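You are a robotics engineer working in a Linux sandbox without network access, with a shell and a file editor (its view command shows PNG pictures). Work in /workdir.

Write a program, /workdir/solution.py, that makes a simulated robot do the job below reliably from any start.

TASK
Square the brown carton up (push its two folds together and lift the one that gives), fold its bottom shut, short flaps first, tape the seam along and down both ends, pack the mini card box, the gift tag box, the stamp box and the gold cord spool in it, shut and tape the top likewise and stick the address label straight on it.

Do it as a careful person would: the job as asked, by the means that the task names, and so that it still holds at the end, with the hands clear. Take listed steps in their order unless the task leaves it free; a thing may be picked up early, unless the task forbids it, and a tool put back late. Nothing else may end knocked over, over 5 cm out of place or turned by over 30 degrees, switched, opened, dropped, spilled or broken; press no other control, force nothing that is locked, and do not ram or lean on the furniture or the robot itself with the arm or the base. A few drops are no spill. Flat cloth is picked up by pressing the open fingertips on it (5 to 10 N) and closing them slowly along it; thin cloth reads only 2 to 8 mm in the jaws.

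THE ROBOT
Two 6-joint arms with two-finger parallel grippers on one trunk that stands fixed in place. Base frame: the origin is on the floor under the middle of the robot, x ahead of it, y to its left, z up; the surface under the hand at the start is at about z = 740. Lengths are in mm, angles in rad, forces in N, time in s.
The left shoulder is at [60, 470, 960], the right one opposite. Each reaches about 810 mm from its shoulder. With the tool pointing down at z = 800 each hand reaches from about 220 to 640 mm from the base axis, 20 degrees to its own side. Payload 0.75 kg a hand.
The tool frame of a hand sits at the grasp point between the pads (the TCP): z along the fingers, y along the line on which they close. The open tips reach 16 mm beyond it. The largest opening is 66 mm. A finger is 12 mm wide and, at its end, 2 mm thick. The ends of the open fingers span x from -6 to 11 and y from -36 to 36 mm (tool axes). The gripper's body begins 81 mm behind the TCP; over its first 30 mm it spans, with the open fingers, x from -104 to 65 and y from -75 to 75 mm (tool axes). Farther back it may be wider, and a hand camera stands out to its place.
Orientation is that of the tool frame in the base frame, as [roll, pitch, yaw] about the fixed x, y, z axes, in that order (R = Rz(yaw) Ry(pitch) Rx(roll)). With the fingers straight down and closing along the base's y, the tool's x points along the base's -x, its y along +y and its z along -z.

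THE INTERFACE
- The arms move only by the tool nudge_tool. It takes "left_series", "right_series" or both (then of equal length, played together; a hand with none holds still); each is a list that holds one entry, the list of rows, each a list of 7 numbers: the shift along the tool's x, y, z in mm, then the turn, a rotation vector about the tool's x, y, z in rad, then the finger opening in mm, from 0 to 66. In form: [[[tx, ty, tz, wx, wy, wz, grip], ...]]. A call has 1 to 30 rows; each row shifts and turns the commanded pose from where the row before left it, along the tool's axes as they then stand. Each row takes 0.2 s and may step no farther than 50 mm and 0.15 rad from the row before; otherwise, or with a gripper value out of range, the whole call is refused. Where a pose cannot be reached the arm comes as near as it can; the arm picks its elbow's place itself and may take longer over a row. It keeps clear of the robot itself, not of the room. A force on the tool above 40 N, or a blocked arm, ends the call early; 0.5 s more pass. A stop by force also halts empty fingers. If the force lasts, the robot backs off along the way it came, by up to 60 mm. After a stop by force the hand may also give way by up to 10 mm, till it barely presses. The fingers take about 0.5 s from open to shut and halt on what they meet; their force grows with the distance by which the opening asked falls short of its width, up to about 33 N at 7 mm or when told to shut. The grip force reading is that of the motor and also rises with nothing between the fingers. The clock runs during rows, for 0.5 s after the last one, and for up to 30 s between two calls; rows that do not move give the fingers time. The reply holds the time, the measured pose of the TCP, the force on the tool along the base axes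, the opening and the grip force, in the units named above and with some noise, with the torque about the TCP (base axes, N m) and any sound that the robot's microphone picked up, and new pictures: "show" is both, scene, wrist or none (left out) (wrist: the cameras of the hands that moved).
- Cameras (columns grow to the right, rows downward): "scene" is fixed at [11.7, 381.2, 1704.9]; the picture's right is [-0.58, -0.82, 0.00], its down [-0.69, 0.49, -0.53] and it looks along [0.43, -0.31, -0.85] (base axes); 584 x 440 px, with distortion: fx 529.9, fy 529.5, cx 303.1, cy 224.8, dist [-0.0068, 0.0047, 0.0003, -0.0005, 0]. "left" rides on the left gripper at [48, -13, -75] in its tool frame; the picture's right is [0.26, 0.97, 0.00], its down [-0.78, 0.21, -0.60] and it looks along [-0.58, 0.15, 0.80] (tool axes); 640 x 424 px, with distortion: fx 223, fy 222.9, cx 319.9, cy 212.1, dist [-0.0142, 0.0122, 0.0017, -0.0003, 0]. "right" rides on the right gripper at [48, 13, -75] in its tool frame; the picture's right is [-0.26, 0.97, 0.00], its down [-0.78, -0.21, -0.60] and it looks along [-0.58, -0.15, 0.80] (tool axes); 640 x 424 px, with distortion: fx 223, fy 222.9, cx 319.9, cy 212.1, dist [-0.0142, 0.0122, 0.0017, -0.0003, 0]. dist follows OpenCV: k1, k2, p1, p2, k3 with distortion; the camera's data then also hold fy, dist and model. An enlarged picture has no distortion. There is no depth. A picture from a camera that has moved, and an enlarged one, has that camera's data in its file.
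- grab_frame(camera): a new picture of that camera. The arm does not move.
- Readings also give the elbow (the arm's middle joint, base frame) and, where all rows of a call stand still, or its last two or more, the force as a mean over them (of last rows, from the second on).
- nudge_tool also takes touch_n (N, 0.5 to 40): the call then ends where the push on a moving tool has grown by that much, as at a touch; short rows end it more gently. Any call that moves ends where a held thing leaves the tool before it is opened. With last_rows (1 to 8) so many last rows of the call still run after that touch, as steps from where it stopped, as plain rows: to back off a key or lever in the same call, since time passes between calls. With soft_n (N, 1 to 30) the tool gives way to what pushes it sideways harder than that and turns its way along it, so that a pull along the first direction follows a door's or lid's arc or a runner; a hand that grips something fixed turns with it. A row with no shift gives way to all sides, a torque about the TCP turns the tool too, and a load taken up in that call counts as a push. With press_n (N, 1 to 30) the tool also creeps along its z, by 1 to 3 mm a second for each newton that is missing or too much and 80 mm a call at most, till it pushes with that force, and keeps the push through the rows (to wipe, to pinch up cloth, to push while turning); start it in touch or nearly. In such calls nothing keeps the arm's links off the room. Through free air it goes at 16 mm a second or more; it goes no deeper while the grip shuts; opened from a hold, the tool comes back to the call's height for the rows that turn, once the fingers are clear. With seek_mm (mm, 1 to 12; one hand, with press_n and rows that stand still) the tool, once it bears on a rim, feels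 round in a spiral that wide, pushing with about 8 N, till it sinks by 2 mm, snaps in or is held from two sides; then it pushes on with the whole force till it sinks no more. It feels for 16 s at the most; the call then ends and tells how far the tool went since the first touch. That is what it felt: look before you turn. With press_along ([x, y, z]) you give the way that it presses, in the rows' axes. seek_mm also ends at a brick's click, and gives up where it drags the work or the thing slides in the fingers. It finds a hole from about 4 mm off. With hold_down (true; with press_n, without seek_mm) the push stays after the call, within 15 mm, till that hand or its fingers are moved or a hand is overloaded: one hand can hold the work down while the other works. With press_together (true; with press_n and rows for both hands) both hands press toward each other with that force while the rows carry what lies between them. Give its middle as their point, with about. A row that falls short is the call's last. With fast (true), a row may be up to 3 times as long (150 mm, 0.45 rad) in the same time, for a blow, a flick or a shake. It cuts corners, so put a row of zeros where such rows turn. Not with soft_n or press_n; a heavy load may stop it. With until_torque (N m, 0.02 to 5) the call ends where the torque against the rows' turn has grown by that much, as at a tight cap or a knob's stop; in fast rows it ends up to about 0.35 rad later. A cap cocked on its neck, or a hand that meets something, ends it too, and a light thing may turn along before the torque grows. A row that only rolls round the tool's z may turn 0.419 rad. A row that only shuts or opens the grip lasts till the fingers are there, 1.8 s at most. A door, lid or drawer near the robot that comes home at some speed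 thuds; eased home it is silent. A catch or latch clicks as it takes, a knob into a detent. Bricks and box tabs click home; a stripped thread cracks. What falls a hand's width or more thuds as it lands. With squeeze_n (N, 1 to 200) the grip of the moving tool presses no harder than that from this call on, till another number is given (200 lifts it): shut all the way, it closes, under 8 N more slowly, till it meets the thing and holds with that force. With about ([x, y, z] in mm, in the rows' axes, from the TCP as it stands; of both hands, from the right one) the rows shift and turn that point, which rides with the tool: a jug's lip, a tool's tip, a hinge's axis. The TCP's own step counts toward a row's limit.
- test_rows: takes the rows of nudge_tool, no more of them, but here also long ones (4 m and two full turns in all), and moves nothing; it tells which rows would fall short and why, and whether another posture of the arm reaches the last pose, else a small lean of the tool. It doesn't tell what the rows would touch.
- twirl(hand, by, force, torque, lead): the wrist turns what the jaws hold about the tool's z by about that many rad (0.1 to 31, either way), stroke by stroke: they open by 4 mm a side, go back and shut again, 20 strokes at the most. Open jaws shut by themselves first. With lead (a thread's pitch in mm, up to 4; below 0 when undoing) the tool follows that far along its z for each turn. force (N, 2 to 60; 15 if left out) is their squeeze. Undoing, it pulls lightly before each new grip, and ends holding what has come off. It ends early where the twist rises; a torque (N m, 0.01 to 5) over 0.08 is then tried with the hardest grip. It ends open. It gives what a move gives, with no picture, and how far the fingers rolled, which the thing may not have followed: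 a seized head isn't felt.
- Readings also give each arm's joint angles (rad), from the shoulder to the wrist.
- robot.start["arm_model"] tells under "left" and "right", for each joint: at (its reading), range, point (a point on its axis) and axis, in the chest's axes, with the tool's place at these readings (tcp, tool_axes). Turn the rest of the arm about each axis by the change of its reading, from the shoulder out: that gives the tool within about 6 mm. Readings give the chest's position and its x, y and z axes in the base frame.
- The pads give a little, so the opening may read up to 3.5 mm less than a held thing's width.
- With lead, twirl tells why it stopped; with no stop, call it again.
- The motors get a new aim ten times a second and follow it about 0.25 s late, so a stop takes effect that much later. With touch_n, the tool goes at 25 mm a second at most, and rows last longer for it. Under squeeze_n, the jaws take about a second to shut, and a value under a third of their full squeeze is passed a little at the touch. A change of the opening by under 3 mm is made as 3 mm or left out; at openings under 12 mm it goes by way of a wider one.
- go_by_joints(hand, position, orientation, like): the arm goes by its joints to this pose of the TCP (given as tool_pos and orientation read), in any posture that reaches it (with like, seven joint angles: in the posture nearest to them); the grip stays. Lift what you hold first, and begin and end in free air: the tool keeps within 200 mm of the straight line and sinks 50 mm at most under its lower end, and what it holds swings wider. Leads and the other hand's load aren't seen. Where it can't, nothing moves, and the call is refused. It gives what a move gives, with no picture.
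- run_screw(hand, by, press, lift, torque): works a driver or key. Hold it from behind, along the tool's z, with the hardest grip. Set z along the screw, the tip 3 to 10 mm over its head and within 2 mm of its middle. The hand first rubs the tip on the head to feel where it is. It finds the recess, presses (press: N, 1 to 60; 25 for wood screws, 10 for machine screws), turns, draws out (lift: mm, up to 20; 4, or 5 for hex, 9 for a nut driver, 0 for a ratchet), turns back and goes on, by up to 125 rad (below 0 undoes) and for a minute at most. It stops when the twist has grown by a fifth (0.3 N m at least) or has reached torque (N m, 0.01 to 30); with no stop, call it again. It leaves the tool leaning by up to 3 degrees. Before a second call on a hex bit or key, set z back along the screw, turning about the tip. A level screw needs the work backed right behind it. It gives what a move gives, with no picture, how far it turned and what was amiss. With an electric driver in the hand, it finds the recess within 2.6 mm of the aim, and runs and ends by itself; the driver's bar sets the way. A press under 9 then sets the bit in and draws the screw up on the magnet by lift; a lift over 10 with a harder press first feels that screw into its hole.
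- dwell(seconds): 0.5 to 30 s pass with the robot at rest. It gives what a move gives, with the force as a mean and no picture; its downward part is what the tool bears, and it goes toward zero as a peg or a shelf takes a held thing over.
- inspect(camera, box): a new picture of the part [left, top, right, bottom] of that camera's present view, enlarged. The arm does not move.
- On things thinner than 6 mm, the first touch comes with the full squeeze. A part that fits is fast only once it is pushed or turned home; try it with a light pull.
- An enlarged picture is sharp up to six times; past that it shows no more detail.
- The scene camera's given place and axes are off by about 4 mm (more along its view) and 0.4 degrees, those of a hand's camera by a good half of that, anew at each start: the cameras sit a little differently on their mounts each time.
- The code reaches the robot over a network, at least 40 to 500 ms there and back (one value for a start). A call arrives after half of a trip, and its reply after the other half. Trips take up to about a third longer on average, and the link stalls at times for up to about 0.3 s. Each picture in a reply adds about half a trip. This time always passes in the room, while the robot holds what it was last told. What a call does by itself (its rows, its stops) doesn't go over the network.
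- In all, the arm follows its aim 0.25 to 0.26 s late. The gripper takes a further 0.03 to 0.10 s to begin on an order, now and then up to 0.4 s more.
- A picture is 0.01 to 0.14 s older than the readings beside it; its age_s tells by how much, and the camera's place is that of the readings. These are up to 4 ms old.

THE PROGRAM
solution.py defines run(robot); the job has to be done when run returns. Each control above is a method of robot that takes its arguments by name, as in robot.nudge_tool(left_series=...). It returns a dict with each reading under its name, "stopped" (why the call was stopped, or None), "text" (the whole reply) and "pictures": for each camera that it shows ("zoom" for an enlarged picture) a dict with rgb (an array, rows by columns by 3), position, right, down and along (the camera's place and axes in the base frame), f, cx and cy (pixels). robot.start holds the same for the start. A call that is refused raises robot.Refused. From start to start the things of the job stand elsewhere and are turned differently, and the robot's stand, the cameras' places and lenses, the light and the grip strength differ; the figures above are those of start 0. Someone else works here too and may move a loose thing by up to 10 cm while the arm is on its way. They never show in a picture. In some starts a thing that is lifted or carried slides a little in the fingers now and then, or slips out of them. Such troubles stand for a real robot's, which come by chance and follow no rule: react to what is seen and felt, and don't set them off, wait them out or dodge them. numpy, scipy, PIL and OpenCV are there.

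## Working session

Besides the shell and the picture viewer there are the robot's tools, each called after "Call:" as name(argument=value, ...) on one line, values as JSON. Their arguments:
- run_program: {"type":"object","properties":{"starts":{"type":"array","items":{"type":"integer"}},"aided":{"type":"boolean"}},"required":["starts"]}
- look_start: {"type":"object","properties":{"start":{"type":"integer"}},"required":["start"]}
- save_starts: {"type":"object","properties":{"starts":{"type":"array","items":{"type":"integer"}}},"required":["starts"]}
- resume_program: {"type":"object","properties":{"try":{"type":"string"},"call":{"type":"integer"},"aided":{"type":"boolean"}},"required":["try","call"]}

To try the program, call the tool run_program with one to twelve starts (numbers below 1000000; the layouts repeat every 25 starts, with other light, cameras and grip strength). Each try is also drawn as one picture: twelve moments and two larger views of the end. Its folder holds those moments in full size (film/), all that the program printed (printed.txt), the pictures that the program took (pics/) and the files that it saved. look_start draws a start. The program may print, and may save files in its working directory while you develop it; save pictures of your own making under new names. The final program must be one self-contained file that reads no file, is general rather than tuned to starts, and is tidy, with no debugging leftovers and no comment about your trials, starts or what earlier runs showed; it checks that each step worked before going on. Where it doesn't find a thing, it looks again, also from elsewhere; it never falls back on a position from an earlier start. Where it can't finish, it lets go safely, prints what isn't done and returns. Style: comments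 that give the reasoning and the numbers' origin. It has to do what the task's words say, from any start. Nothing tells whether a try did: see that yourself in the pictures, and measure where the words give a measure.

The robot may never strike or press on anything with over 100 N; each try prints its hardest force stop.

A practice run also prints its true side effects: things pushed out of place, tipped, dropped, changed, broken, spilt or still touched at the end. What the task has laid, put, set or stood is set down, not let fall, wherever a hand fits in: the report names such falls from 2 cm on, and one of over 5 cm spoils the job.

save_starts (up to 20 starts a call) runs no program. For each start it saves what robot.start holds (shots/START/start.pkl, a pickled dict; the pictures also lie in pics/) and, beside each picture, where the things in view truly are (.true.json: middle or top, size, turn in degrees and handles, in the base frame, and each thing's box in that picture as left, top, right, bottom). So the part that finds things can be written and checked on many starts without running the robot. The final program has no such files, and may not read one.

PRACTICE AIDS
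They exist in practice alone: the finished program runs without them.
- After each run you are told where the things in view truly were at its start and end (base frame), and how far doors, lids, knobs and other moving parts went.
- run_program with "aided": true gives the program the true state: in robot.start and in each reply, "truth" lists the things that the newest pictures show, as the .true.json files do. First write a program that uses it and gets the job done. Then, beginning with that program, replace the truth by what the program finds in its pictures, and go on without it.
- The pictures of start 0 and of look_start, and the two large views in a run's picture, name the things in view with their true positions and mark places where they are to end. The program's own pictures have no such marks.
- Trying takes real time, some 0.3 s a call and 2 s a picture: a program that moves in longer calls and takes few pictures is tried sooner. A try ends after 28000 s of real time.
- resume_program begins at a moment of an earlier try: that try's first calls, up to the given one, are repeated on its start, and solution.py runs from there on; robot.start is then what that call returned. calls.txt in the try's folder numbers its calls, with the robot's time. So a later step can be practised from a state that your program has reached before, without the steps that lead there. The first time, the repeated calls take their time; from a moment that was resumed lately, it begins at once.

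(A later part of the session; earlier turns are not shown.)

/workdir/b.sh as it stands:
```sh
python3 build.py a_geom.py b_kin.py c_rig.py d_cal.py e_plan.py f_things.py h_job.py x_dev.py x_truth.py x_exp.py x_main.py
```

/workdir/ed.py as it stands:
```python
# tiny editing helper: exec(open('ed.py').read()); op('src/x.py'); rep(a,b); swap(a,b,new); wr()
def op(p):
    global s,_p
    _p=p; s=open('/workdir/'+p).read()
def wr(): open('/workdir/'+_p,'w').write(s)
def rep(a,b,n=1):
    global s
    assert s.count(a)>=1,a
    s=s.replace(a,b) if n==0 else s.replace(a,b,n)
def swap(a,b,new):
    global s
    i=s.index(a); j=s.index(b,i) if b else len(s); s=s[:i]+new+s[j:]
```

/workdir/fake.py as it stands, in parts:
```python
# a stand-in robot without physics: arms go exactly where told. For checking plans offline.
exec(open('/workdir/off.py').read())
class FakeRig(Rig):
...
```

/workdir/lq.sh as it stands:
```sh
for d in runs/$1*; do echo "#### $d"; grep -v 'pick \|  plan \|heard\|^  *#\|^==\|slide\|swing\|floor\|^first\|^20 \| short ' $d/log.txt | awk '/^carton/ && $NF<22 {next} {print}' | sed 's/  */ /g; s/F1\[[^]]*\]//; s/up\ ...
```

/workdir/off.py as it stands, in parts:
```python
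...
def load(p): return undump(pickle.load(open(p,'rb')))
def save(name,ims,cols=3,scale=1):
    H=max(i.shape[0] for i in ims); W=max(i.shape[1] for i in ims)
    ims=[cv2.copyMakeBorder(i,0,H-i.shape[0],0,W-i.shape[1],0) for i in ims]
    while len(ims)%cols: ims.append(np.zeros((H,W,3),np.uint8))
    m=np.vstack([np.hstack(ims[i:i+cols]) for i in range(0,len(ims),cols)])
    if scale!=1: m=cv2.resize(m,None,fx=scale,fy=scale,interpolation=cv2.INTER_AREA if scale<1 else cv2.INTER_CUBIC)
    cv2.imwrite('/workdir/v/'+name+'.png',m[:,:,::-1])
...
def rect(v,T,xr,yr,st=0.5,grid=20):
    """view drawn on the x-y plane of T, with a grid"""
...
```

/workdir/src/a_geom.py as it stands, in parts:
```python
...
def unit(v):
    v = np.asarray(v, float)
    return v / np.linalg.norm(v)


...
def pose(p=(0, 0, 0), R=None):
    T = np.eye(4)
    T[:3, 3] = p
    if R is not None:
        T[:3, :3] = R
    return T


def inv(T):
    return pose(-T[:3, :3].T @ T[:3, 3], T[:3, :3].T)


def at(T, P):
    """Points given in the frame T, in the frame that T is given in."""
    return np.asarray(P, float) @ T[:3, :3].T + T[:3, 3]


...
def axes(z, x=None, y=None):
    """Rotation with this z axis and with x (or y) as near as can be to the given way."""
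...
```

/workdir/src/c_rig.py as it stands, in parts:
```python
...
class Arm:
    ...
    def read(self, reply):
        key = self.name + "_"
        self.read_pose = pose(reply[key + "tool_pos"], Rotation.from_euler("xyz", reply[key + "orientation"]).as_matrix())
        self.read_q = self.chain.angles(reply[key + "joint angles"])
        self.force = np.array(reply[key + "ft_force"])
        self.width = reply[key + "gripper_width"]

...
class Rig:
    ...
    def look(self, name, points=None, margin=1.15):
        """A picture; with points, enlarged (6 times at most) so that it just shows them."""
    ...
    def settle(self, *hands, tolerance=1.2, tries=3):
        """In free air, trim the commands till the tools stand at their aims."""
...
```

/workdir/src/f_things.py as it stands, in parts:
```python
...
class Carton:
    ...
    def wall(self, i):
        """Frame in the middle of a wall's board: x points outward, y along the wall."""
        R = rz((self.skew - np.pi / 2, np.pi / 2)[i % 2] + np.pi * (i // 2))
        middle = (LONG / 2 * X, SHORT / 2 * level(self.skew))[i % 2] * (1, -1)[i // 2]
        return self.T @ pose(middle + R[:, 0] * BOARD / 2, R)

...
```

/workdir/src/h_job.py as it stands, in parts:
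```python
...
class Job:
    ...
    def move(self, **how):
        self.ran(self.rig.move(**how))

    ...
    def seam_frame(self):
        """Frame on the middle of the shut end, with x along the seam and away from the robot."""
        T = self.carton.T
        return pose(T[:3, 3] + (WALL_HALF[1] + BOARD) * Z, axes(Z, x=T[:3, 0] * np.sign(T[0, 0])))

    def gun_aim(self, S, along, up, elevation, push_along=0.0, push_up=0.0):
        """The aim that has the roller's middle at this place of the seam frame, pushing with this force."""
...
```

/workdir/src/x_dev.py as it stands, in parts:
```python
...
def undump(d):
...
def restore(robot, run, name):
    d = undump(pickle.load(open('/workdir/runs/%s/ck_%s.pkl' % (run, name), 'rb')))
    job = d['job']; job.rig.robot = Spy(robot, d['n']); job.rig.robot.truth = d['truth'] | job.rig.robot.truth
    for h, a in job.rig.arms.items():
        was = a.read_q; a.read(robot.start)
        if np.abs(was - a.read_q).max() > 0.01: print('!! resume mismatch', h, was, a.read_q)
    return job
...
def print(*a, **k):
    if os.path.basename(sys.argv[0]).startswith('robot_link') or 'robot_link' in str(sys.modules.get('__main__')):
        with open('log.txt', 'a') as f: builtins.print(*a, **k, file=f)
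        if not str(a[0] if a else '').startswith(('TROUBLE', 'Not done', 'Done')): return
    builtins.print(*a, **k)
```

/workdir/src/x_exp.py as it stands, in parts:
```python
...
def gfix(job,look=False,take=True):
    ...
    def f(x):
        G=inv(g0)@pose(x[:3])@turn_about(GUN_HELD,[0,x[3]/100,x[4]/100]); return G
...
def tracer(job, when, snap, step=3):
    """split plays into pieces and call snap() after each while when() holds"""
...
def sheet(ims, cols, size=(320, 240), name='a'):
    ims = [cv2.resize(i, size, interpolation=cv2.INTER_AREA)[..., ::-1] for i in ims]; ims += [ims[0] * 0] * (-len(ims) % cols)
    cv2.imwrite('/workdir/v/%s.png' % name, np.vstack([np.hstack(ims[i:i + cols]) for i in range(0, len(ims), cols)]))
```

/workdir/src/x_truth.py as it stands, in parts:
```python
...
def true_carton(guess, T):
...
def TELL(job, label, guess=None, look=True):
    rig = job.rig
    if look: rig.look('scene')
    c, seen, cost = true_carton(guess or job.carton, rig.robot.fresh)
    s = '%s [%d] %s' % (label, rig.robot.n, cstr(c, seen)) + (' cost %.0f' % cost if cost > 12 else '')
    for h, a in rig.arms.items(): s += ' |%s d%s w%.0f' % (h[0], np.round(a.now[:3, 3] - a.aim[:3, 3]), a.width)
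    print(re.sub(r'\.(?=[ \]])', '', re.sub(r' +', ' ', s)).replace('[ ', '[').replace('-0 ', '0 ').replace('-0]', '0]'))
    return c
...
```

```bash
cd /workdir; sed -i 's/|^first\\//' lq.sh; sh lq.sh 072
```

```text
#### runs/072_start31
 missing ['shirt basket']
 room [469. 208.] -79.78 3.01 -> [485. 192.] -82.00 2.37 4.70
 square 2.35 z[ 0.7 0.11 -0.71] y[-0.7 -0.11 -0.71] (-92,7,10,1)
 down [ 22.48 -123.49 3.36]
138 [63] K[478 248 800] hd -82  skew 135 F0[3,0,0,-1]  |l d[7 -8 16] w0 |r d[5 -1 11] w66
held [107] K[407 3 871] hd -88  skew 85 F0[1,-44,0,-47]  |l d[17 7 1] w2 |r d[-16 19 14] w0
60 [123] K[415 18 872] hd -89  skew 98 F0[62,-23,0,-24]  |l d[4 2 -1] w2 |r d[4 -4 5] w0
first [125] K[417 12 871] hd -88  skew 92 F0[107,-23,0,-24]  |l d[-1 -2 0] w2 |r d[3 0 7] w0
creased [129] K[417 2 871] hd -90  skew 85 F0[154,-23,0,-24]  |l d[-9 -11 2] w2 |r d[-8 14 11] w0
60 [146] K[412 6 872] hd -90  skew 88 F0[94,-23,61,-23]  |l d[10 7 4] w0 |r d[2 -2 -3] w2
first [148] K[414 4 871] hd -91  skew 89 F0[92,-23,105,-24]  |l d[-4 -2 5] w0 |r d[-1 1 -2] w2
creased [152] K[413 9 871] hd -90  skew 92 F0[92,-23,151,-24]  |l d[-10 -17 11] w0 |r d[-9 11 -1] w2
held [182] K[424 -17 871] hd -36  skew 88 F0[92,-23,91,90]  |l d[-3 -2 0] w2 |r d[13 13 51] w0
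held [191] K[424 -17 871] hd -36  skew 88 F0[92,90,91,90]  |l d[1 -3 22] w0 |r d[13 13 51] w0
held shut [212] K[421 -21 871] hd -36  skew 88 F0[92,90,91,90]  off 5
 gun t468 [ 7. -0. 5.] swivel 4.0 pry 1.2 roller [148. 16. 76.] axis [ -1. -57. -6.] elev 101 F [ 0.3 0.4 -8.5]
 gun t470 [7. 0. 5.] swivel 3.4 pry 0.7 roller [143. 3. 80.] axis [ -0. -57. -1.] elev 103 F [ 1.2 2. -10.2]
carton [265] K[418 1 871] hd -36  skew 88 F0[92,90,91,90]  off 23
held [314] K[394 43 792] hd -91  skew 92 F0[1,-49,0,-46]  |l d[-13 -18 10] w0 |r d[18 -8 3] w2
 pack mini card box 1.09 (180,-14,0,14)
 left ([440.0, 75.0, 764.0], 'in carton', array([-31., 36., -28.]), -92.0, 3, [744.0, 785.0]) d [-1. -2. 1.] w 65.9
 pack gift tag box 2.05 (180,-14,0,14)
 left ([362.0, 80.0, 761.0], 'in carton', array([-33., -43., -31.]), -92.0, 0, [747.0, 775.0]) d [-4. -0. -2.] w 65.9
 pack stamp box 1.18 (180,-14,0,14)
 [call 383] stopped in row 4 (left hand): the held thing left the tool; the commanded pose is now the measured one
stopped: stopped in row 4 (left hand): the held thing left the tool; the commanded pose is now the measured one
 left ([421.0, 502.0, 759.0], 'in carton', array([-457., 3., -33.]), -87.0, 0, [744.0, 774.0]) d [-1. -1. -1.] w 61.9
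 pack gold cord spool 1.96 (60,0,8,10)
 left ([368.0, 83.0, 792.0], 'in carton', array([-36., -37., -0.]), 32.0, 0, [775.0, 809.0]) d [0. 2. 1.] w 59.8
60 [428] K[401 46 792] hd -91  skew 92 F0[59,-26,0,-23]  |l d[2 4 -3] w2 |r d[5 -2 5] w0
first [430] K[401 47 792] hd -91  skew 92 F0[104,?,0,-23]  |l d[-2 -2 -1] w2 |r d[-2 6 6] w0
creased [434] K[401 45 792] hd -93  skew 92 F0[150,?,0,-24]  |l d[-7 -12 2] w2 |r d[-11 21 15] w0
60 [451] K[400 43 793] hd -93  skew 92 F0[90,-26,60,-23]  |l d[2 4 3] w0 |r d[3 -3 -1] w2
first [453] K[400 43 792] hd -93  skew 92 F0[90,?,104,-23]  |l d[1 -1 5] w0 |r d[-1 1 1] w2
held [481] K[418 -11 792] hd -35  skew 92 F0[90,-26,111,90]  |l d[17 -10 41] w0 |r d[11 15 47] w0
held [489] K[418 -11 792] hd -35  skew 92 F0[90,90,90,90]  |l d[4 -7 22] w0 |r d[11 16 47] w0
 MOVED red tape gun [515.0, -164.0, 769.0] [530.0, -169.0, 769.0]
held shut [510] K[418 -11 792] hd -35  skew 92 F0[90,90,90,90]  off 1
 gun t1015 [6. 1. 5.] swivel 8.0 pry 1.2 roller [148. 3. 75.] axis [ -0. -57. -2.] elev 101 F [ 5.5 1.6 -3.8]
 gun t1018 [6. 0. 5.] swivel 8.7 pry 0.9 roller [143. -3. 80.] axis [ 0. -57. 1.] elev 103 F [ 12. 5. -10.6]
carton [566] K[417 -4 792] hd -33  skew 92 F0[90,53,89,53]  off 55
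 label 4.45 (15,38,-45,-1)
 down 590 (array([-10., -38., 21.]), 58.0, 2, [852.0, 882.0]) ([459.0, 65.0, 792.0], -33.0) l d[-0. -1. 2.] r d[-1. 5. 7.]
 pulled 596 (array([ -2., -38., -0.]), 56.0, 0, [844.0, 848.0]) ([459.0, 62.0, 792.0], -33.0) l d[ 2. -3. 15.] r d[-1. 2. 2.]
 done 610 (array([-16., -18., 27.]), 53.0, 37, [850.0, 897.0]) ([468.0, 89.0, 792.0], -35.0) l d[-0. -0. 3.] r d[-0. 0. -3.]
carton [614] K[424 20 792] hd -35  skew 92 F0[90,53,89,53]  off 36
#### runs/072_start47
 missing ['shirt basket']
 room [499. 164.] -103.04 4.50 -> [500. 148.] -94.00 1.12 2.14
 square 1.02 z[ 0.71 -0.04 -0.71] y[-0.71 0.04 -0.71] (-105,0,-10,1)
 down [ 23.82 -123.9 2.95]
138 [63] K[509 204 801] hd -94  skew 135 F0[5,0,0,-2]  |l d[7 -10 17] w0 |r d[7 -3 13] w66
held [107] K[400 5 871] hd -88  skew 85 F0[1,-48,0,-47]  |l d[16 8 2] w3 |r d[-16 19 13] w0
60 [123] K[408 23 872] hd -87  skew 99 F0[61,-26,0,-24]  |l d[3 5 -1] w3 |r d[4 -4 7] w0
first [125] K[411 15 871] hd -87  skew 92 F0[108,-26,0,-23]  |l d[-1 1 0] w3 |r d[2 1 8] w0
creased [129] K[411 3 872] hd -91  skew 85 F0[154,-26,0,-24]  |l d[-6 -6 2] w3 |r d[-9 15 11] w0
60 [146] K[402 -1 872] hd -90  skew 88 F0[98,-26,63,-23]  |l d[9 6 2] w0 |r d[0 -2 -3] w2
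first [148] K[406 -3 871] hd -91  skew 89 F0[93,-26,106,-24]  |l d[-2 -3 5] w0 |r d[-2 0 -3] w2
creased [152] K[405 3 871] hd -89  skew 92 F0[93,-26,152,-24]  |l d[-10 -17 12] w0 |r d[-8 10 -1] w2
held [182] K[428 -11 871] hd -35  skew 88 F0[92,-25,91,90]  |l d[2 3 -1] w3 |r d[15 12 55] w0
held [191] K[428 -10 871] hd -35  skew 88 F0[92,90,91,90]  |l d[5 -1 25] w0 |r d[15 13 54] w0
held shut [212] K[423 -18 871] hd -35  skew 88 F0[92,90,91,90]  off 5
 gun t480 [7. 4. 4.] swivel 7.9 pry 1.1 roller [152. 4. 73.] axis [ -0. -57. -2.] elev 101 F [11.7 5.6 -7.6]
 gun t483 [7. 4. 3.] swivel 8.2 pry 1.2 roller [145. -1. 79.] axis [ 0. -57. 0.] elev 102 F [ 2.5 0.5 -9.3]
held [315] K[400 45 792] hd -91  skew 92 F0[0,-48,0,-46]  |l d[-11 -17 10] w0 |r d[20 -6 4] w3
 pack mini card box 1.07 (180,-14,0,14)
 left ([442.0, 74.0, 764.0], 'in carton', array([-31., 36., -28.]), -91.0, 3, [744.0, 785.0]) d [ 0. 0. -0.] w 65.9
 pack gift tag box 2.02 (180,-14,0,14)
 left ([372.0, 84.0, 761.0], 'in carton', array([-39., -34., -31.]), -93.0, 0, [747.0, 775.0]) d [2. 2. 1.] w 65.9
 pack stamp box 0.86 (180,0,8,14)
 left ([442.0, 81.0, 796.0], 'in carton', array([-38., 36., 4.]), -92.0, 0, [781.0, 811.0]) d [ 3. 1. -3.] w 62.1
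 pack gold cord spool 1.68 (30,0,8,10)
 left ([368.0, 76.0, 792.0], 'in carton', array([-31., -38., -0.]), 59.0, 0, [775.0, 809.0]) d [-1. -2. 2.] w 59.7
60 [429] K[403 43 792] hd -91  skew 92 F0[62,-26,0,-22]  |l d[1 2 1] w3 |r d[6 -4 5] w0
first [431] K[403 44 792] hd -91  skew 92 F0[106,?,0,-23]  |l d[-2 -3 2] w3 |r d[-1 4 8] w0
creased [435] K[402 43 792] hd -94  skew 92 F0[155,?,0,-24]  |l d[-8 -12 5] w3 |r d[-10 20 17] w0
60 [452] K[403 42 792] hd -94  skew 92 F0[93,-25,62,-22]  |l d[5 6 3] w0 |r d[3 -1 -2] w3
first [454] K[402 41 792] hd -94  skew 92 F0[93,?,105,-23]  |l d[2 0 5] w0 |r d[-3 3 0] w3
held [482] K[420 -13 792] hd -36  skew 92 F0[94,-25,110,90]  |l d[18 -10 42] w0 |r d[13 14 49] w0
held [490] K[420 -13 792] hd -36  skew 92 F0[97,90,92,90]  |l d[6 -6 23] w0 |r d[11 15 49] w0
 MOVED red tape gun [513.0, -247.0, 769.0] [520.0, -255.0, 769.0]
held shut [510] K[421 -14 792] hd -36  skew 92 F0[93,90,90,90]  off 5
 gun t1046 [8. 3. 5.] swivel 6.3 pry 1.0 roller [151. 7. 72.] axis [ -1. -57. -3.] elev 101 F [-10.6 -3.3 -1.7]
 gun t1053 [8. 4. 6.] swivel 6.7 pry 0.9 roller [145. -2. 79.] axis [ -0. -57. 0.] elev 102 F [11.6 6. -7.3]
carton [570] K[421 -15 792] hd -35  skew 92 F0[93,53,89,53]  off 51
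 label 4.42 (15,38,-45,-1)
 down 592 (array([ -7., -34., 22.]), 56.0, 2, [854.0, 883.0]) ([466.0, 54.0, 792.0], -36.0) l d[-2. -1. 1.] r d[-2. 5. 9.]
 pulled 598 (array([ 1., -32., 1.]), 53.0, 5, [844.0, 849.0]) ([466.0, 53.0, 792.0], -36.0) l d[ 3. -3. 16.] r d[-0. 0. 2.]
 done 612 (array([ 8., -25., 27.]), 60.0, 35, [851.0, 896.0]) ([470.0, 71.0, 792.0], -29.0) l d[ 2. -2. -1.] r d[ 2. 0. -0.]
carton [616] K[433 -2 792] hd -29  skew 92 F0[93,53,89,54]  off 33
```

```bash
cd /workdir; for s in 31 47; do grep -n "heard\|checkpoint\|call" runs/072_start$s/log.txt | cut -c1-220 | tail -n +9; done; grep "heard" runs/063_start4/log.txt | cut -c1-160; cat off.py; cat src/x_exp.py | head -20
```

```text
81:== checkpoint long0 at call 196, t=415.8
90:   [call 241] heard: rip
91:   [call 242] heard: rip
92:   [call 244] heard: rip, rip, rip
94:   [call 247] heard: rip, rip, rip, rip
95:   [call 249] heard: rip
96:   heard heard: ripheard: ripheard: rip, rip, ripheard: rip, rip, rip, ripheard: rip
97:   [call 252] heard: snap
98:   heard heard: snap
102:== checkpoint bottom at call 265, t=543.6
113:== checkpoint over at call 291, t=596.9
137:   [call 383] stopped in row 4 (left hand): the held thing left the tool; the commanded pose is now the measured one
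145:== checkpoint filled at call 420, t=792.7
165:== checkpoint creased at call 461, t=886.4
181:== checkpoint long1 at call 494, t=961.3
191:   [call 538] heard: rip, snap, rip
192:   [call 541] heard: snap
194:   heard heard: snapheard: rip, snap, ripheard: snap
195:   heard 
199:== checkpoint top at call 566, t=1097.6
215:== checkpoint label at call 614, t=1196.5
81:== checkpoint long0 at call 196, t=423.0
88:   [call 242] heard: rip
89:   [call 243] heard: rip
90:   [call 245] heard: rip, rip, rip
92:   [call 248] heard: rip, rip, rip, rip
93:   [call 250] heard: snap, rip
94:   heard heard: ripheard: ripheard: rip, rip, ripheard: rip, rip, rip, ripheard: snap, rip
95:   [call 253] heard: snap
96:   heard heard: snap
100:== checkpoint bottom at call 266, t=559.4
111:== checkpoint over at call 292, t=615.9
140:== checkpoint filled at call 420, t=818.2
160:== checkpoint creased at call 462, t=912.4
176:== checkpoint long1 at call 495, t=989.8
184:   [call 542] heard: rip, snap, rip
185:   [call 543] heard: snap, rip
186:   [call 545] heard: snap
188:   heard heard: snapheard: rip, snap, ripheard: snap, ripheard: snap
189:   heard 
193:== checkpoint top at call 570, t=1135.1
209:== checkpoint label at call 616, t=1236.8
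   [call 216] heard: rip
   [call 217] heard: rip
   [call 219] heard: rip, rip, rip
   [call 221] heard: rip
   [call 222] heard: rip, rip, rip, rip
   [call 224] heard: rip
   heard heard: ripheard: ripheard: rip, rip, ripheard: ripheard: rip, rip, rip, ripheard: rip
   [call 226] heard: rip
   [call 228] heard: snap
   heard heard: ripheard: snap
   [call 508] heard: rip
   [call 509] heard: rip
   [call 511] heard: rip, rip, rip
   [call 514] heard: rip, rip, rip, rip
   [call 516] heard: rip
   [call 517] heard: rip
   heard heard: ripheard: snapheard: ripheard: ripheard: rip, rip, ripheard: rip, rip, rip, ripheard: ripheard: rip
   [call 520] heard: snap
   heard heard: snap
# offline access to the library
import os
for _p in sorted(os.listdir('/workdir/src')):
    if _p.endswith('.py') and (_p[0]<'x' or _p in('x_dev.py','x_truth.py','x_exp.py')): exec(compile(open('/workdir/src/'+_p).read(),'/workdir/src/'+_p,'exec'))
def load(p): return undump(pickle.load(open(p,'rb')))
def save(name,ims,cols=3,scale=1):
    H=max(i.shape[0] for i in ims); W=max(i.shape[1] for i in ims)
    ims=[cv2.copyMakeBorder(i,0,H-i.shape[0],0,W-i.shape[1],0) for i in ims]
    while len(ims)%cols: ims.append(np.zeros((H,W,3),np.uint8))
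    m=np.vstack([np.hstack(ims[i:i+cols]) for i in range(0,len(ims),cols)])
    if scale!=1: m=cv2.resize(m,None,fx=scale,fy=scale,interpolation=cv2.INTER_AREA if scale<1 else cv2.INTER_CUBIC)
    cv2.imwrite('/workdir/v/'+name+'.png',m[:,:,::-1])
def dots(im,uv,c=(0,255,255),r=1):
    for u in np.reshape(uv,(-1,2)):
        if abs(u).max()<3e3: cv2.circle(im,(int(u[0]*16),int(u[1]*16)),int(r*16),c,-1,cv2.LINE_AA,4)
import glob
if 'Job' not in globals():
    class Job: pass
def pic(path,rig,name):
    from dv import loadpic
    p=loadpic(path)
    if name=='scene': return View(p,rig.scene_pose,name)
    a=rig.arms[name]; q=a.chain.inverse(camera_pose(p)@inv(a.camera),flip=False)
    return View(p,a.chain.forward(q+a.offset)@a.camera@a.mount,name)
def rect(v,T,xr,yr,st=0.5,grid=20):
    """view drawn on the x-y plane of T, with a grid"""
    u,w=np.meshgrid(np.arange(xr[0],xr[1],st),np.arange(yr[1],yr[0],-st)); im=sample(v.rgb,v.project(at(T,np.stack([u,w,0*u],-1)))).copy()
    ov=im.copy()
    for x in range(int(np.ceil(xr[0]/grid))*grid,xr[1],grid):
        c=int((x-xr[0])/st); ov[:,c]=(0,255,255); cv2.putText(im,str(x),(c+1,10),0,0.33,(255,255,255),1)
    for y in range(int(np.ceil((yr[0]+1)/grid))*grid,yr[1]+1,grid):
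        c=int((yr[1]-y)/st); ov[c]=(0,255,255); cv2.putText(im,str(y),(1,c-1),0,0.33,(255,255,255),1)
    return cv2.addWeighted(im,0.75,ov,0.25,0)
def tip(p,z,x=None,y=None): return tip_pose(p,axes(z,x=x,y=y))
def gunpose(p,eps,t=-X):
    a=np.cross(Z,t); return pose(p,axes(a,x=-(np.cos(eps*DEG)*t+np.sin(eps*DEG)*Z)))
def gerr(job):
    rig=job.rig; g=gun_truth(rig); G=rig.right.now@inv(job.grip)
    if g:
        c,h=at(inv(G),g['centre']),at(inv(G),g['handles'][0]); d=c-h
        print('      gun err',np.round(c-[-142,48.5,-1]),'swivel %.1f pry %.1f'%(np.arctan2(d[2],d[0])/DEG,np.arctan2(d[1],d[0])/DEG-10.25),'roller',np.round(G[:3,3]))
def gfix(job,look=False,take=True):
    rig=job.rig
    if look: rig.look('scene')
    g=gun_truth(rig)
    if not g: print('no gun'); return
    H=rig.right.now; P=at(inv(H),[g['centre'],g['handles'][0]]); P0=np.array([[-142,48.5,-1],[-236,33,-1]]); g0=gun_grip(0)
    def f(x):
        G=inv(g0)@pose(x[:3])@turn_about(GUN_HELD,[0,x[3]/100,x[4]/100]); return G
    x=least_squares(lambda x:np.r_[(at(f(x),P0)-P).ravel(),x[:3]*.1],np.zeros(5)).x
    job.grip=inv(f(x)) if take else job.grip; c=job.carton; far=c.T[:3,0]*np.sign(c.T[0,0]); F=pose(c.T[:3,3],axes(Z,x=far)); G=inv(F)@H@f(x)
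    print('      gun t%.0f'%rig.robot.t,np.round(x[:3]),'swivel %.1f pry %.1f'%(-x[3]/100/DEG,x[4]/100/DEG),'roller',np.round(G[:3,3]),'axis',np.round(G[:3,2]/DEG),'elev %.0f'%(np.arctan2(-G[2,0],G[0,0])/DEG),'F',rig.right.force)
```

```bash
cd /workdir; cat > ls_see.py <<'EOF'
import sys,glob,pickle
for r in sys.argv[1:]:
    print(r,' '.join('%s:%s'%(f[-7:-4],pickle.load(open(f,'rb'))['kind'].replace(' ','_')[:14]) for f in sorted(glob.glob('/workdir/runs/%s/see_*.pkl'%r))))
EOF
python3 ls_see.py 072_start31 072_start47; cat > tails.py <<'EOF'
exec(open('/workdir/off.py').read())
import sys
ims=[]
for a in sys.argv[1:]:
    d=load('/workdir/runs/%s/see_%s.pkl'%tuple(a.split(':'))); c,_,_=true_carton(d['guess'],d['truth'])
    for w in (0,2):
        W=c.wall(w); v=max(d['views'],key=lambda v:W[:3,0]@unit(v.eye-W[:3,3]))
        im=rect(v,W@pose([1.75,0,0],axes(X,x=Y)),(-80,80),(-60,60),0.5,20); cv2.putText(im,a+' w%d'%w,(20,230),0,0.4,(255,255,0),1); ims.append(im)
save('a',ims,4)
EOF
python3 tails.py 072_start31:291 072_start47:292 063_start4:267 072_start31:566 072_start47:570 063_start4:533
```

```text
072_start31 033:survey 037:carton 040:confirm 048:carton 052:confirm 071:carton 075:confirm 085:carton 088:confirm 098:carton 101:confirm 114:carton 117:confirm 137:carton 140:confirm 160:carton 163:confirm 173:carton 176:confirm 187:confirm 196:carton 199:gun 202:confirm 212:held_shut 216:gun_near 232:held_gun 236:held_gun 265:carton 268:confirm 277:carton 281:confirm 291:carton 294:confirm 304:carton 308:confirm 321:carton 324:goods 326:good_near_mini 339:above_mini_car 346:packed_mini_ca 350:goods 352:good_near_gift 363:above_gift_tag 370:packed_gift_ta 374:goods 376:good_near_stam 390:above_stamp_bo 397:packed_stamp_b 401:goods 403:good_near_gold 412:above_gold_cor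 419:packed_gold_co 423:confirm 442:carton 445:confirm 461:carton 464:confirm 474:carton 477:confirm 485:confirm 494:carton 497:gun 500:confirm 510:held_shut 514:gun_near 529:held_gun 534:held_gun 566:carton 569:label 572:confirm 577:label_near 588:label_over 602:carton 614:carton
072_start47 033:survey 037:carton 040:confirm 048:carton 052:confirm 071:carton 075:confirm 085:carton 088:confirm 098:carton 101:confirm 114:carton 117:confirm 137:carton 140:confirm 160:carton 163:confirm 173:carton 176:confirm 187:confirm 196:carton 199:gun 202:confirm 212:held_shut 216:gun_near 232:held_gun 237:held_gun 266:carton 269:confirm 278:carton 282:confirm 292:carton 295:confirm 305:carton 309:confirm 322:carton 325:goods 327:good_near_mini 340:above_mini_car 347:packed_mini_ca 351:goods 353:good_near_gift 366:above_gift_tag 373:packed_gift_ta 377:goods 379:good_near_stam 390:above_stamp_bo 397:packed_stamp_b 401:goods 403:good_near_gold 412:above_gold_cor 419:packed_gold_co 423:confirm 443:carton 446:confirm 462:carton 465:confirm 475:carton 478:confirm 486:confirm 495:carton 498:gun 501:confirm 510:held_shut 514:gun_near 531:held_gun 538:held_gun 570:carton 573:label 576:confirm 581:label_near 590:label_over 604:carton 616:carton
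```

View /workdir/v/a.png

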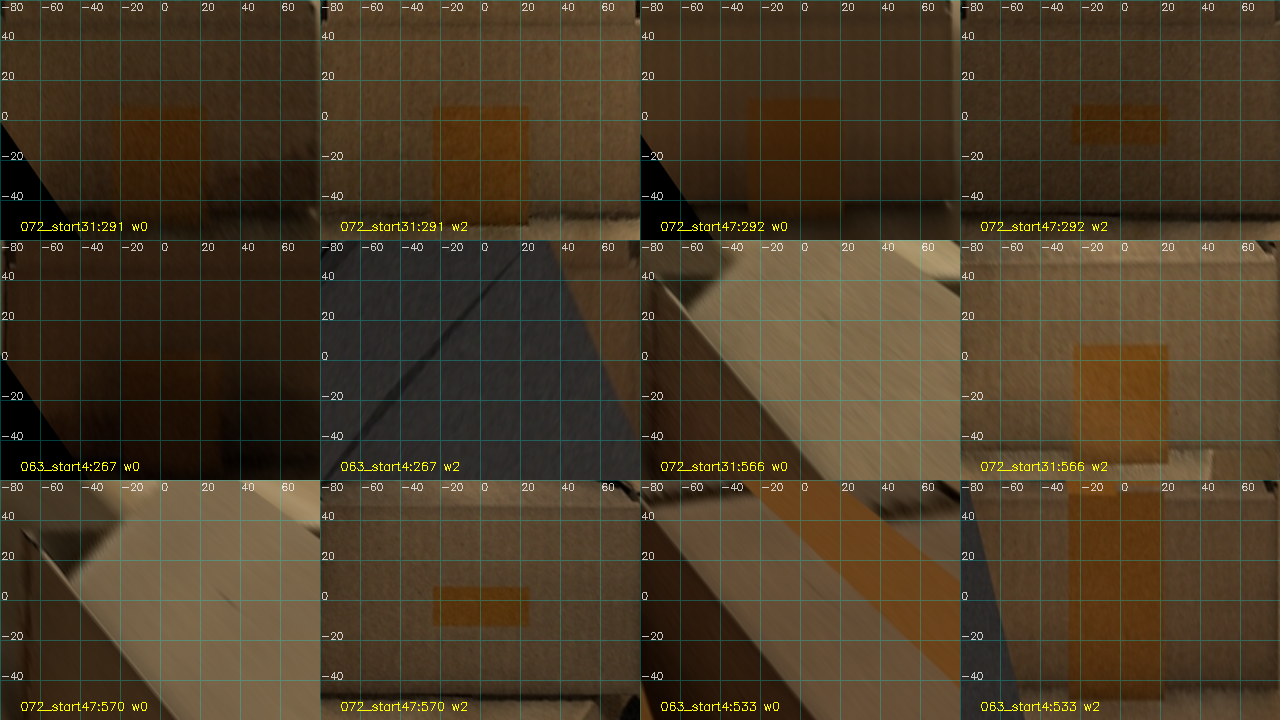

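```bash
cd /workdir
python3 - <<'EOF'
exec(open('/workdir/ed.py').read()); op('src/x_dev.py')
rep('''    d = undump(pickle.load(open('/workdir/runs/%s/ck_%s.pkl' % (run, name), 'rb')))
''','''    d = undump(pickle.load(open('/workdir/runs/%s/%s.pkl' % (run, 'ck_' + name if isinstance(name, str) else 'see_%03d' % name), 'rb'))); d.setdefault('n', name)
''')
wr()
EOF
cat > src/x_main.py <<'EOF'
TRACE = False
def run(robot):
    self = job = restore(robot, '072_start47', 538); rig = job.rig; rig.heard = ''; ims = []
    gfix(job, True); S = self.seam_frame()
    def go(*stops, speed=40):
        print('go', stops); rig.move(right=[self.gun_aim(S, *stop) for stop in stops], speed=speed, rest=1)
    def snap():
        G = rig.right.now @ inv(job.grip)
        ims.append(rig.look('scene', at(G, [[i, j, k] for i in (-120, 40) for j in (-50, 80) for k in (-40, 40)])).rgb); gfix(job, False, False)
    rig.move(right=self.gun_aim(S, 145, -45, 108), rest=1)
    rig.settle("right"); snap()
    tracer(job, lambda: True, snap, 3)
    go((125, -45, 108, -4), (125, -45, 108, -5.5))
    go((125, -8, 108, -5.5))
    go((125, 0, 105, -2.5), (124, 10, 102, -1.5), (118, 19, 102, -0.5), (102, 19, 100))
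    go((100, 12, 100, 0, -7), (20, 12, 95, 0, -7))
    TELL(job, 'end')
    sheet(ims, 6)
EOF
sh b.sh
```

```text
(no output)
```

Call:
resume_program(try="072_start47", call=538, aided=true)

```text
start 47: the program ran to its end; ended at 1085 s after 37 calls; force stops 0; side effects: swap gun is still touched; swap back top is still touched; swap front top is still touched; picture: runs/073_start47/film.png
truly, at the start (base frame, mm): brown carton middle [499.0, 164.0, 742.0], turned -103.0 degrees; mini card box middle [587.0, 410.0, 761.0], turned -89.0 degrees; brown carton inside top [456.0, 174.0, 823.0], turned -103.0 degrees; gift tag box middle [497.0, 407.0, 758.0], turned -94.0 degrees; stamp box middle [409.0, 456.0, 759.0], turned -87.0 degrees; gold cord spool middle [408.0, 361.0, 761.0], turned 89.0 degrees; address label middle [452.0, -427.0, 815.0], turned -104.0 degrees; brown carton back bottom flap middle [374.0, 29.0, 751.0], turned to 0.0 degrees (shut 90.0, open 0.0); brown carton left bottom flap middle [421.0, 213.0, 748.0], turned to 0.0 degrees (shut 90.0, open 0.0); brown carton back wall middle [463.0, 8.0, 751.0], turned to 178.0 degrees (shut 90.0, open 0.0); brown carton front bottom flap middle [410.0, 185.0, 742.0], turned to 0.0 degrees (shut 90.0, open 0.0); goods tray middle [497.0, 412.0, 745.0], turned -91.0 degrees; brown carton left wall middle [506.0, 193.0, 748.0], turned to 2.0 degrees (shut 90.0, open 0.0); brown carton back top flap middle [552.0, -12.0, 751.0], turned to 0.0 degrees (shut 90.0, open 0.0); brown carton left top flap middle [591.0, 174.0, 748.0], turned to 0.0 degrees (shut 90.0, open 0.0); red tape gun middle [513.0, -247.0, 769.0], turned -13.0 degrees
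truly, at the end (base frame, mm): brown carton middle [467.0, 54.0, 792.0], turned -36.0 degrees; mini card box middle [416.0, 36.0, 764.0], turned -35.0 degrees; brown carton inside top [420.0, -12.0, 748.0], turned -36.0 degrees; gift tag box middle [368.0, -22.0, 761.0], turned -37.0 degrees; stamp box middle [412.0, 34.0, 796.0], turned -36.0 degrees; gold cord spool middle [372.0, -29.0, 792.0], turned 116.0 degrees; address label middle [452.0, -427.0, 815.0], turned -104.0 degrees; brown carton left top flap middle [365.0, 28.0, 839.0], turned to 90.3 degrees (shut 90.0, open 0.0); brown carton front top flap middle [444.0, 21.0, 843.0], turned to 90.3 degrees (shut 90.0, open 0.0); brown carton back top flap middle [401.0, -50.0, 843.0], turned to 90.4 degrees (shut 90.0, open 0.0); red tape gun middle [485.0, -62.0, 990.0], turned 142.0 degrees; brown carton left wall middle [331.0, 51.0, 792.0], turned to 87.7 degrees (shut 90.0, open 0.0); brown carton left bottom flap middle [365.0, 28.0, 745.0], turned to 89.7 degrees (shut 90.0, open 0.0); brown carton back wall middle [377.0, -83.0, 792.0], turned to 92.4 degrees (shut 90.0, open 0.0); brown carton right top flap middle [479.0, -57.0, 837.0], turned to 93.2 degrees (shut 90.0, open 0.0); brown carton front bottom flap middle [444.0, 21.0, 742.0], turned to 90.0 degrees (shut 90.0, open 0.0)
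truly, parts that move: brown carton back bottom flap turns from 90 (shut) to 0 (open) degrees: 0 at the start, -48.5 to 90.4 on the way, 90 at the end; brown carton left bottom flap turns from 90 (shut) to 0 (open) degrees: 0 at the start, 0 to 151.8 on the way, 89.7 at the end; brown carton back wall turns from 90 (shut) to 0 (open) degrees: 178 at the start, 45 to 178 on the way, 92.4 at the end; brown carton front bottom flap turns from 90 (shut) to 0 (open) degrees: 0 at the start, -46.8 to 90.3 on the way, 90 at the end; brown carton left wall turns from 90 (shut) to 0 (open) degrees: 2 at the start, 2 to 135 on the way, 87.7 at the end; brown carton back top flap turns from 90 (shut) to 0 (open) degrees: 0 at the start, -46.6 to 90.4 on the way, 90.4 at the end; brown carton left top flap turns from 90 (shut) to 0 (open) degrees: 0 at the start, 0 to 110 on the way, 90.3 at the end; brown carton front top flap turns from 90 (shut) to 0 (open) degrees: 0 at the start, -48.2 to 90.3 on the way, 90.3 at the end
```

```bash
cd /workdir; sed 's/  */ /g' runs/073*/log.txt | cut -c1-150
```

```text
 gun t1053 [8. 3. 5.] swivel 6.4 pry 0.9 roller [145. -2. 77.] axis [ -0. -57. 0.] elev 102 F [ 8.4 4. -8.9]
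 gun t1059 [8. 3. 6.] swivel 6.6 pry 0.9 roller [145. -1. 8.] axis [ -0. -57. 0.] elev 108 F [ 2.7 -0.6 -2.4]
go ((125, -45, 108, -4), (125, -45, 108, -5.5))
 gun t1061 [7. 4. 5.] swivel 5.7 pry 3.4 roller [131. -1. 6.] axis [ -1. -57. 0.] elev 110 F [ 12.3 1.6 -10.6]
 [call 547] heard: rip
 gun t1063 [10. 7. 6.] swivel 5.4 pry 17.3 roller [131. 1. -2.] axis [ -1. -57. -0.] elev 105 F [ 13.6 0.3 -10.6]
 gun t1064 [10. 6. 6.] swivel 5.3 pry 17.5 roller [131. 1. -2.] axis [ -1. -57. -0.] elev 105 F [ 12.7 -0.7 -11. ]
go ((125, -8, 108, -5.5),)
 [call 551] heard: rip
 gun t1066 [11. 6. 6.] swivel 4.3 pry 18.7 roller [132. 4. 13.] axis [ -1. -57. -1.] elev 104 F [ 3.6 -3.9 -11.8]
 [call 553] heard: rip
 gun t1068 [9. 7. 6.] swivel 4.8 pry 19.3 roller [133. 6. 31.] axis [ -1. -57. -1.] elev 104 F [ 4.2 -2.2 -11.3]
go ((125, 0, 105, -2.5), (124, 10, 102, -1.5), (118, 19, 102, -0.5), (102, 19, 100))
 gun t1069 [13. 4. 6.] swivel 4.3 pry 7.6 roller [130. 8. 39.] axis [ 0. -57. -2.] elev 100 F [ 10.3 5.2 -10.1]
 [call 557] heard: rip
 gun t1071 [15. 4. 6.] swivel 3.0 pry 3.6 roller [125. 12. 58.] axis [ -1. -57. -4.] elev 100 F [10.7 3.9 -8.3]
 gun t1073 [15. 3. 6.] swivel 2.2 pry 1.9 roller [106. 14. 65.] axis [ -1. -57. -4.] elev 100 F [10.5 4.7 -8.8]
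 gun t1074 [16. 3. 6.] swivel 2.3 pry 1.9 roller [104. 13. 64.] axis [ -1. -57. -4.] elev 99 F [ 10.8 3.4 -10.2]
go ((100, 12, 100, 0, -7), (20, 12, 95, 0, -7))
 gun t1076 [16. 4. 6.] swivel 2.9 pry 0.3 roller [103. 13. 63.] axis [ -1. -57. -4.] elev 99 F [ 0.4 -1.2 7.1]
 [call 565] heard: rip
 gun t1078 [14. 2. 6.] swivel 4.4 pry 0.2 roller [91. 6. 62.] axis [ -1. -57. -2.] elev 98 F [7.9 1.6 1.9]
 [call 567] heard: rip
 gun t1080 [14. 2. 6.] swivel 7.0 pry -0.9 roller [65. -2. 62.] axis [ -0. -57. 0.] elev 99 F [7.8 2.5 0.8]
 [call 569] heard: rip
 gun t1081 [14. 1. 6.] swivel 6.7 pry -1.0 roller [43. -2. 62.] axis [ -0. -57. 0.] elev 98 F [6.7 2.6 1.7]
 [call 571] heard: rip
 gun t1083 [15. 1. 6.] swivel 5.9 pry -0.8 roller [23. -1. 61.] axis [ -0. -57. -0.] elev 97 F [ 6.3 3.2 -0.3]
 [call 573] heard: rip
 gun t1084 [14. 1. 6.] swivel 6.4 pry -0.7 roller [16. -2. 62.] axis [ -0. -57. 0.] elev 96 F [ 6.8 4.5 -0.8]
end [575] K[422 -14 792] hd -36 up[0 0 57] skew 92 F0[93,90,90,90] F1[?,90,90,?] |l d[6 -15 40] w44 |r d[2 -3 21] w22
```

View /workdir/v/a.png

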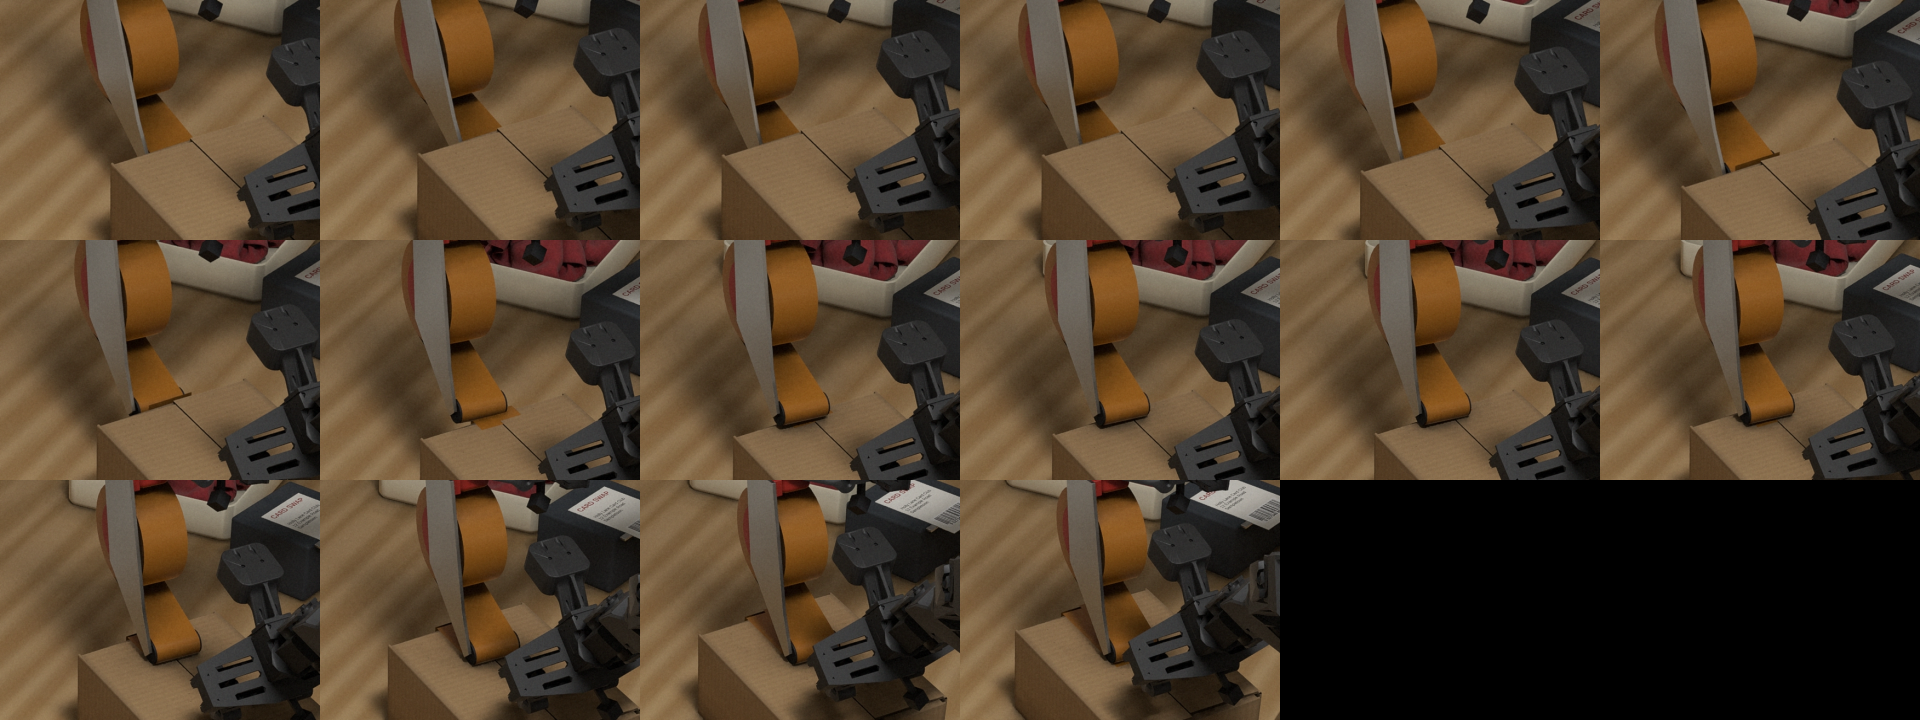

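```bash
cd /workdir; cat > src/x_main.py <<'EOF'
TRACE = False
def run(robot):
    self = job = restore(robot, '072_start47', 538); rig = job.rig; rig.heard = ''; ims = []
    gfix(job, True); S = self.seam_frame()
    def go(*stops, speed=30, pic=False):
        rig.heard = ''; rig.move(right=[self.gun_aim(S, *stop) for stop in stops], speed=speed, rest=1); print('go', stops, rig.heard, np.round(rig.right.force))
        if pic: snap()
    def snap():
        ims.append(rig.look('scene', at(S, [[i, j, k] for i in (0, 130) for j in (-50, 50) for k in (0, 60)])).rgb); gfix(job, False, False)
    P = lambda s: (s, 12, 100, 0, -7)
    U = lambda s, h=22: (s, h, 100)
    go(U(100)); go(P(100), pic=True)
    print('retouch'); go(U(100)); go(P(100)); go(P(70), pic=True)
    print('retouch'); go(U(70)); go(P(70)); go(P(55))
    print('reverse'); go(P(62)); go(P(70)); go(P(80)); go(P(95), pic=True); go(P(60), pic=True)
    print('lift')
    for h in (30, 45, 60, 80, 110): go(U(60, h), pic=h > 50)
    for g in (30, 45, 60):
        print('gap', g); go(U(105)); go(P(105)); go(P(85)); go(U(85)); go(U(85 - g), pic=True); go(P(85 - g), pic=True); go(P(15))
        go(U(15, 110))
    TELL(job, 'end')
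    sheet(ims, 5)
EOF
sh b.sh
```

```text
(no output)
```

Call:
resume_program(try="072_start47", call=538, aided=true)

```text
start 47: the program ran to its end; ended at 1160 s after 57 calls; force stops 0; side effects: swap gun is still touched; swap back top is still touched; swap front top is still touched; picture: runs/074_start47/film.png
truly, at the start (base frame, mm): brown carton middle [499.0, 164.0, 742.0], turned -103.0 degrees; mini card box middle [587.0, 410.0, 761.0], turned -89.0 degrees; brown carton inside top [456.0, 174.0, 823.0], turned -103.0 degrees; gift tag box middle [497.0, 407.0, 758.0], turned -94.0 degrees; stamp box middle [409.0, 456.0, 759.0], turned -87.0 degrees; gold cord spool middle [408.0, 361.0, 761.0], turned 89.0 degrees; address label middle [452.0, -427.0, 815.0], turned -104.0 degrees; brown carton back bottom flap middle [374.0, 29.0, 751.0], turned to 0.0 degrees (shut 90.0, open 0.0); brown carton left bottom flap middle [421.0, 213.0, 748.0], turned to 0.0 degrees (shut 90.0, open 0.0); brown carton back wall middle [463.0, 8.0, 751.0], turned to 178.0 degrees (shut 90.0, open 0.0); brown carton front bottom flap middle [410.0, 185.0, 742.0], turned to 0.0 degrees (shut 90.0, open 0.0); goods tray middle [497.0, 412.0, 745.0], turned -91.0 degrees; brown carton left wall middle [506.0, 193.0, 748.0], turned to 2.0 degrees (shut 90.0, open 0.0); brown carton back top flap middle [552.0, -12.0, 751.0], turned to 0.0 degrees (shut 90.0, open 0.0); brown carton left top flap middle [591.0, 174.0, 748.0], turned to 0.0 degrees (shut 90.0, open 0.0); red tape gun middle [513.0, -247.0, 769.0], turned -13.0 degrees
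truly, at the end (base frame, mm): brown carton middle [468.0, 54.0, 792.0], turned -36.0 degrees; address label middle [452.0, -427.0, 815.0], turned -104.0 degrees; brown carton left top flap middle [365.0, 28.0, 839.0], turned to 90.1 degrees (shut 90.0, open 0.0); brown carton front top flap middle [444.0, 21.0, 843.0], turned to 90.3 degrees (shut 90.0, open 0.0); brown carton back top flap middle [401.0, -50.0, 843.0], turned to 90.3 degrees (shut 90.0, open 0.0); red tape gun middle [493.0, -63.0, 1089.0], turned 141.0 degrees; brown carton left wall middle [331.0, 50.0, 792.0], turned to 87.7 degrees (shut 90.0, open 0.0); brown carton back wall middle [378.0, -83.0, 792.0], turned to 92.3 degrees (shut 90.0, open 0.0); brown carton right top flap middle [480.0, -57.0, 837.0], turned to 93.2 degrees (shut 90.0, open 0.0); brown carton right wall middle [513.0, -80.0, 792.0], turned to 87.7 degrees (shut 90.0, open 0.0); goods tray middle [497.0, 412.0, 745.0], turned -91.0 degrees
truly, parts that move: brown carton back bottom flap turns from 90 (shut) to 0 (open) degrees: 0 at the start, 0 to 0 on the way, 0 at the end; brown carton left bottom flap turns from 90 (shut) to 0 (open) degrees: 0 at the start, 0 to 0 on the way, 0 at the end; brown carton back wall turns from 90 (shut) to 0 (open) degrees: 178 at the start, 92.3 to 178 on the way, 92.3 at the end; brown carton front bottom flap turns from 90 (shut) to 0 (open) degrees: 0 at the start, 0 to 0 on the way, 0 at the end; brown carton left wall turns from 90 (shut) to 0 (open) degrees: 2 at the start, 2 to 87.7 on the way, 87.7 at the end; brown carton back top flap turns from 90 (shut) to 0 (open) degrees: 0 at the start, 0 to 90.3 on the way, 90.3 at the end; brown carton left top flap turns from 90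 (shut) to 0 (open) degrees: 0 at the start, 0 to 90.1 on the way, 90.1 at the end; brown carton front top flap turns from 90 (shut) to 0 (open) degrees: 90.3 at the start, 90.3 to 90.3 on the way, 90.3 at the end
```

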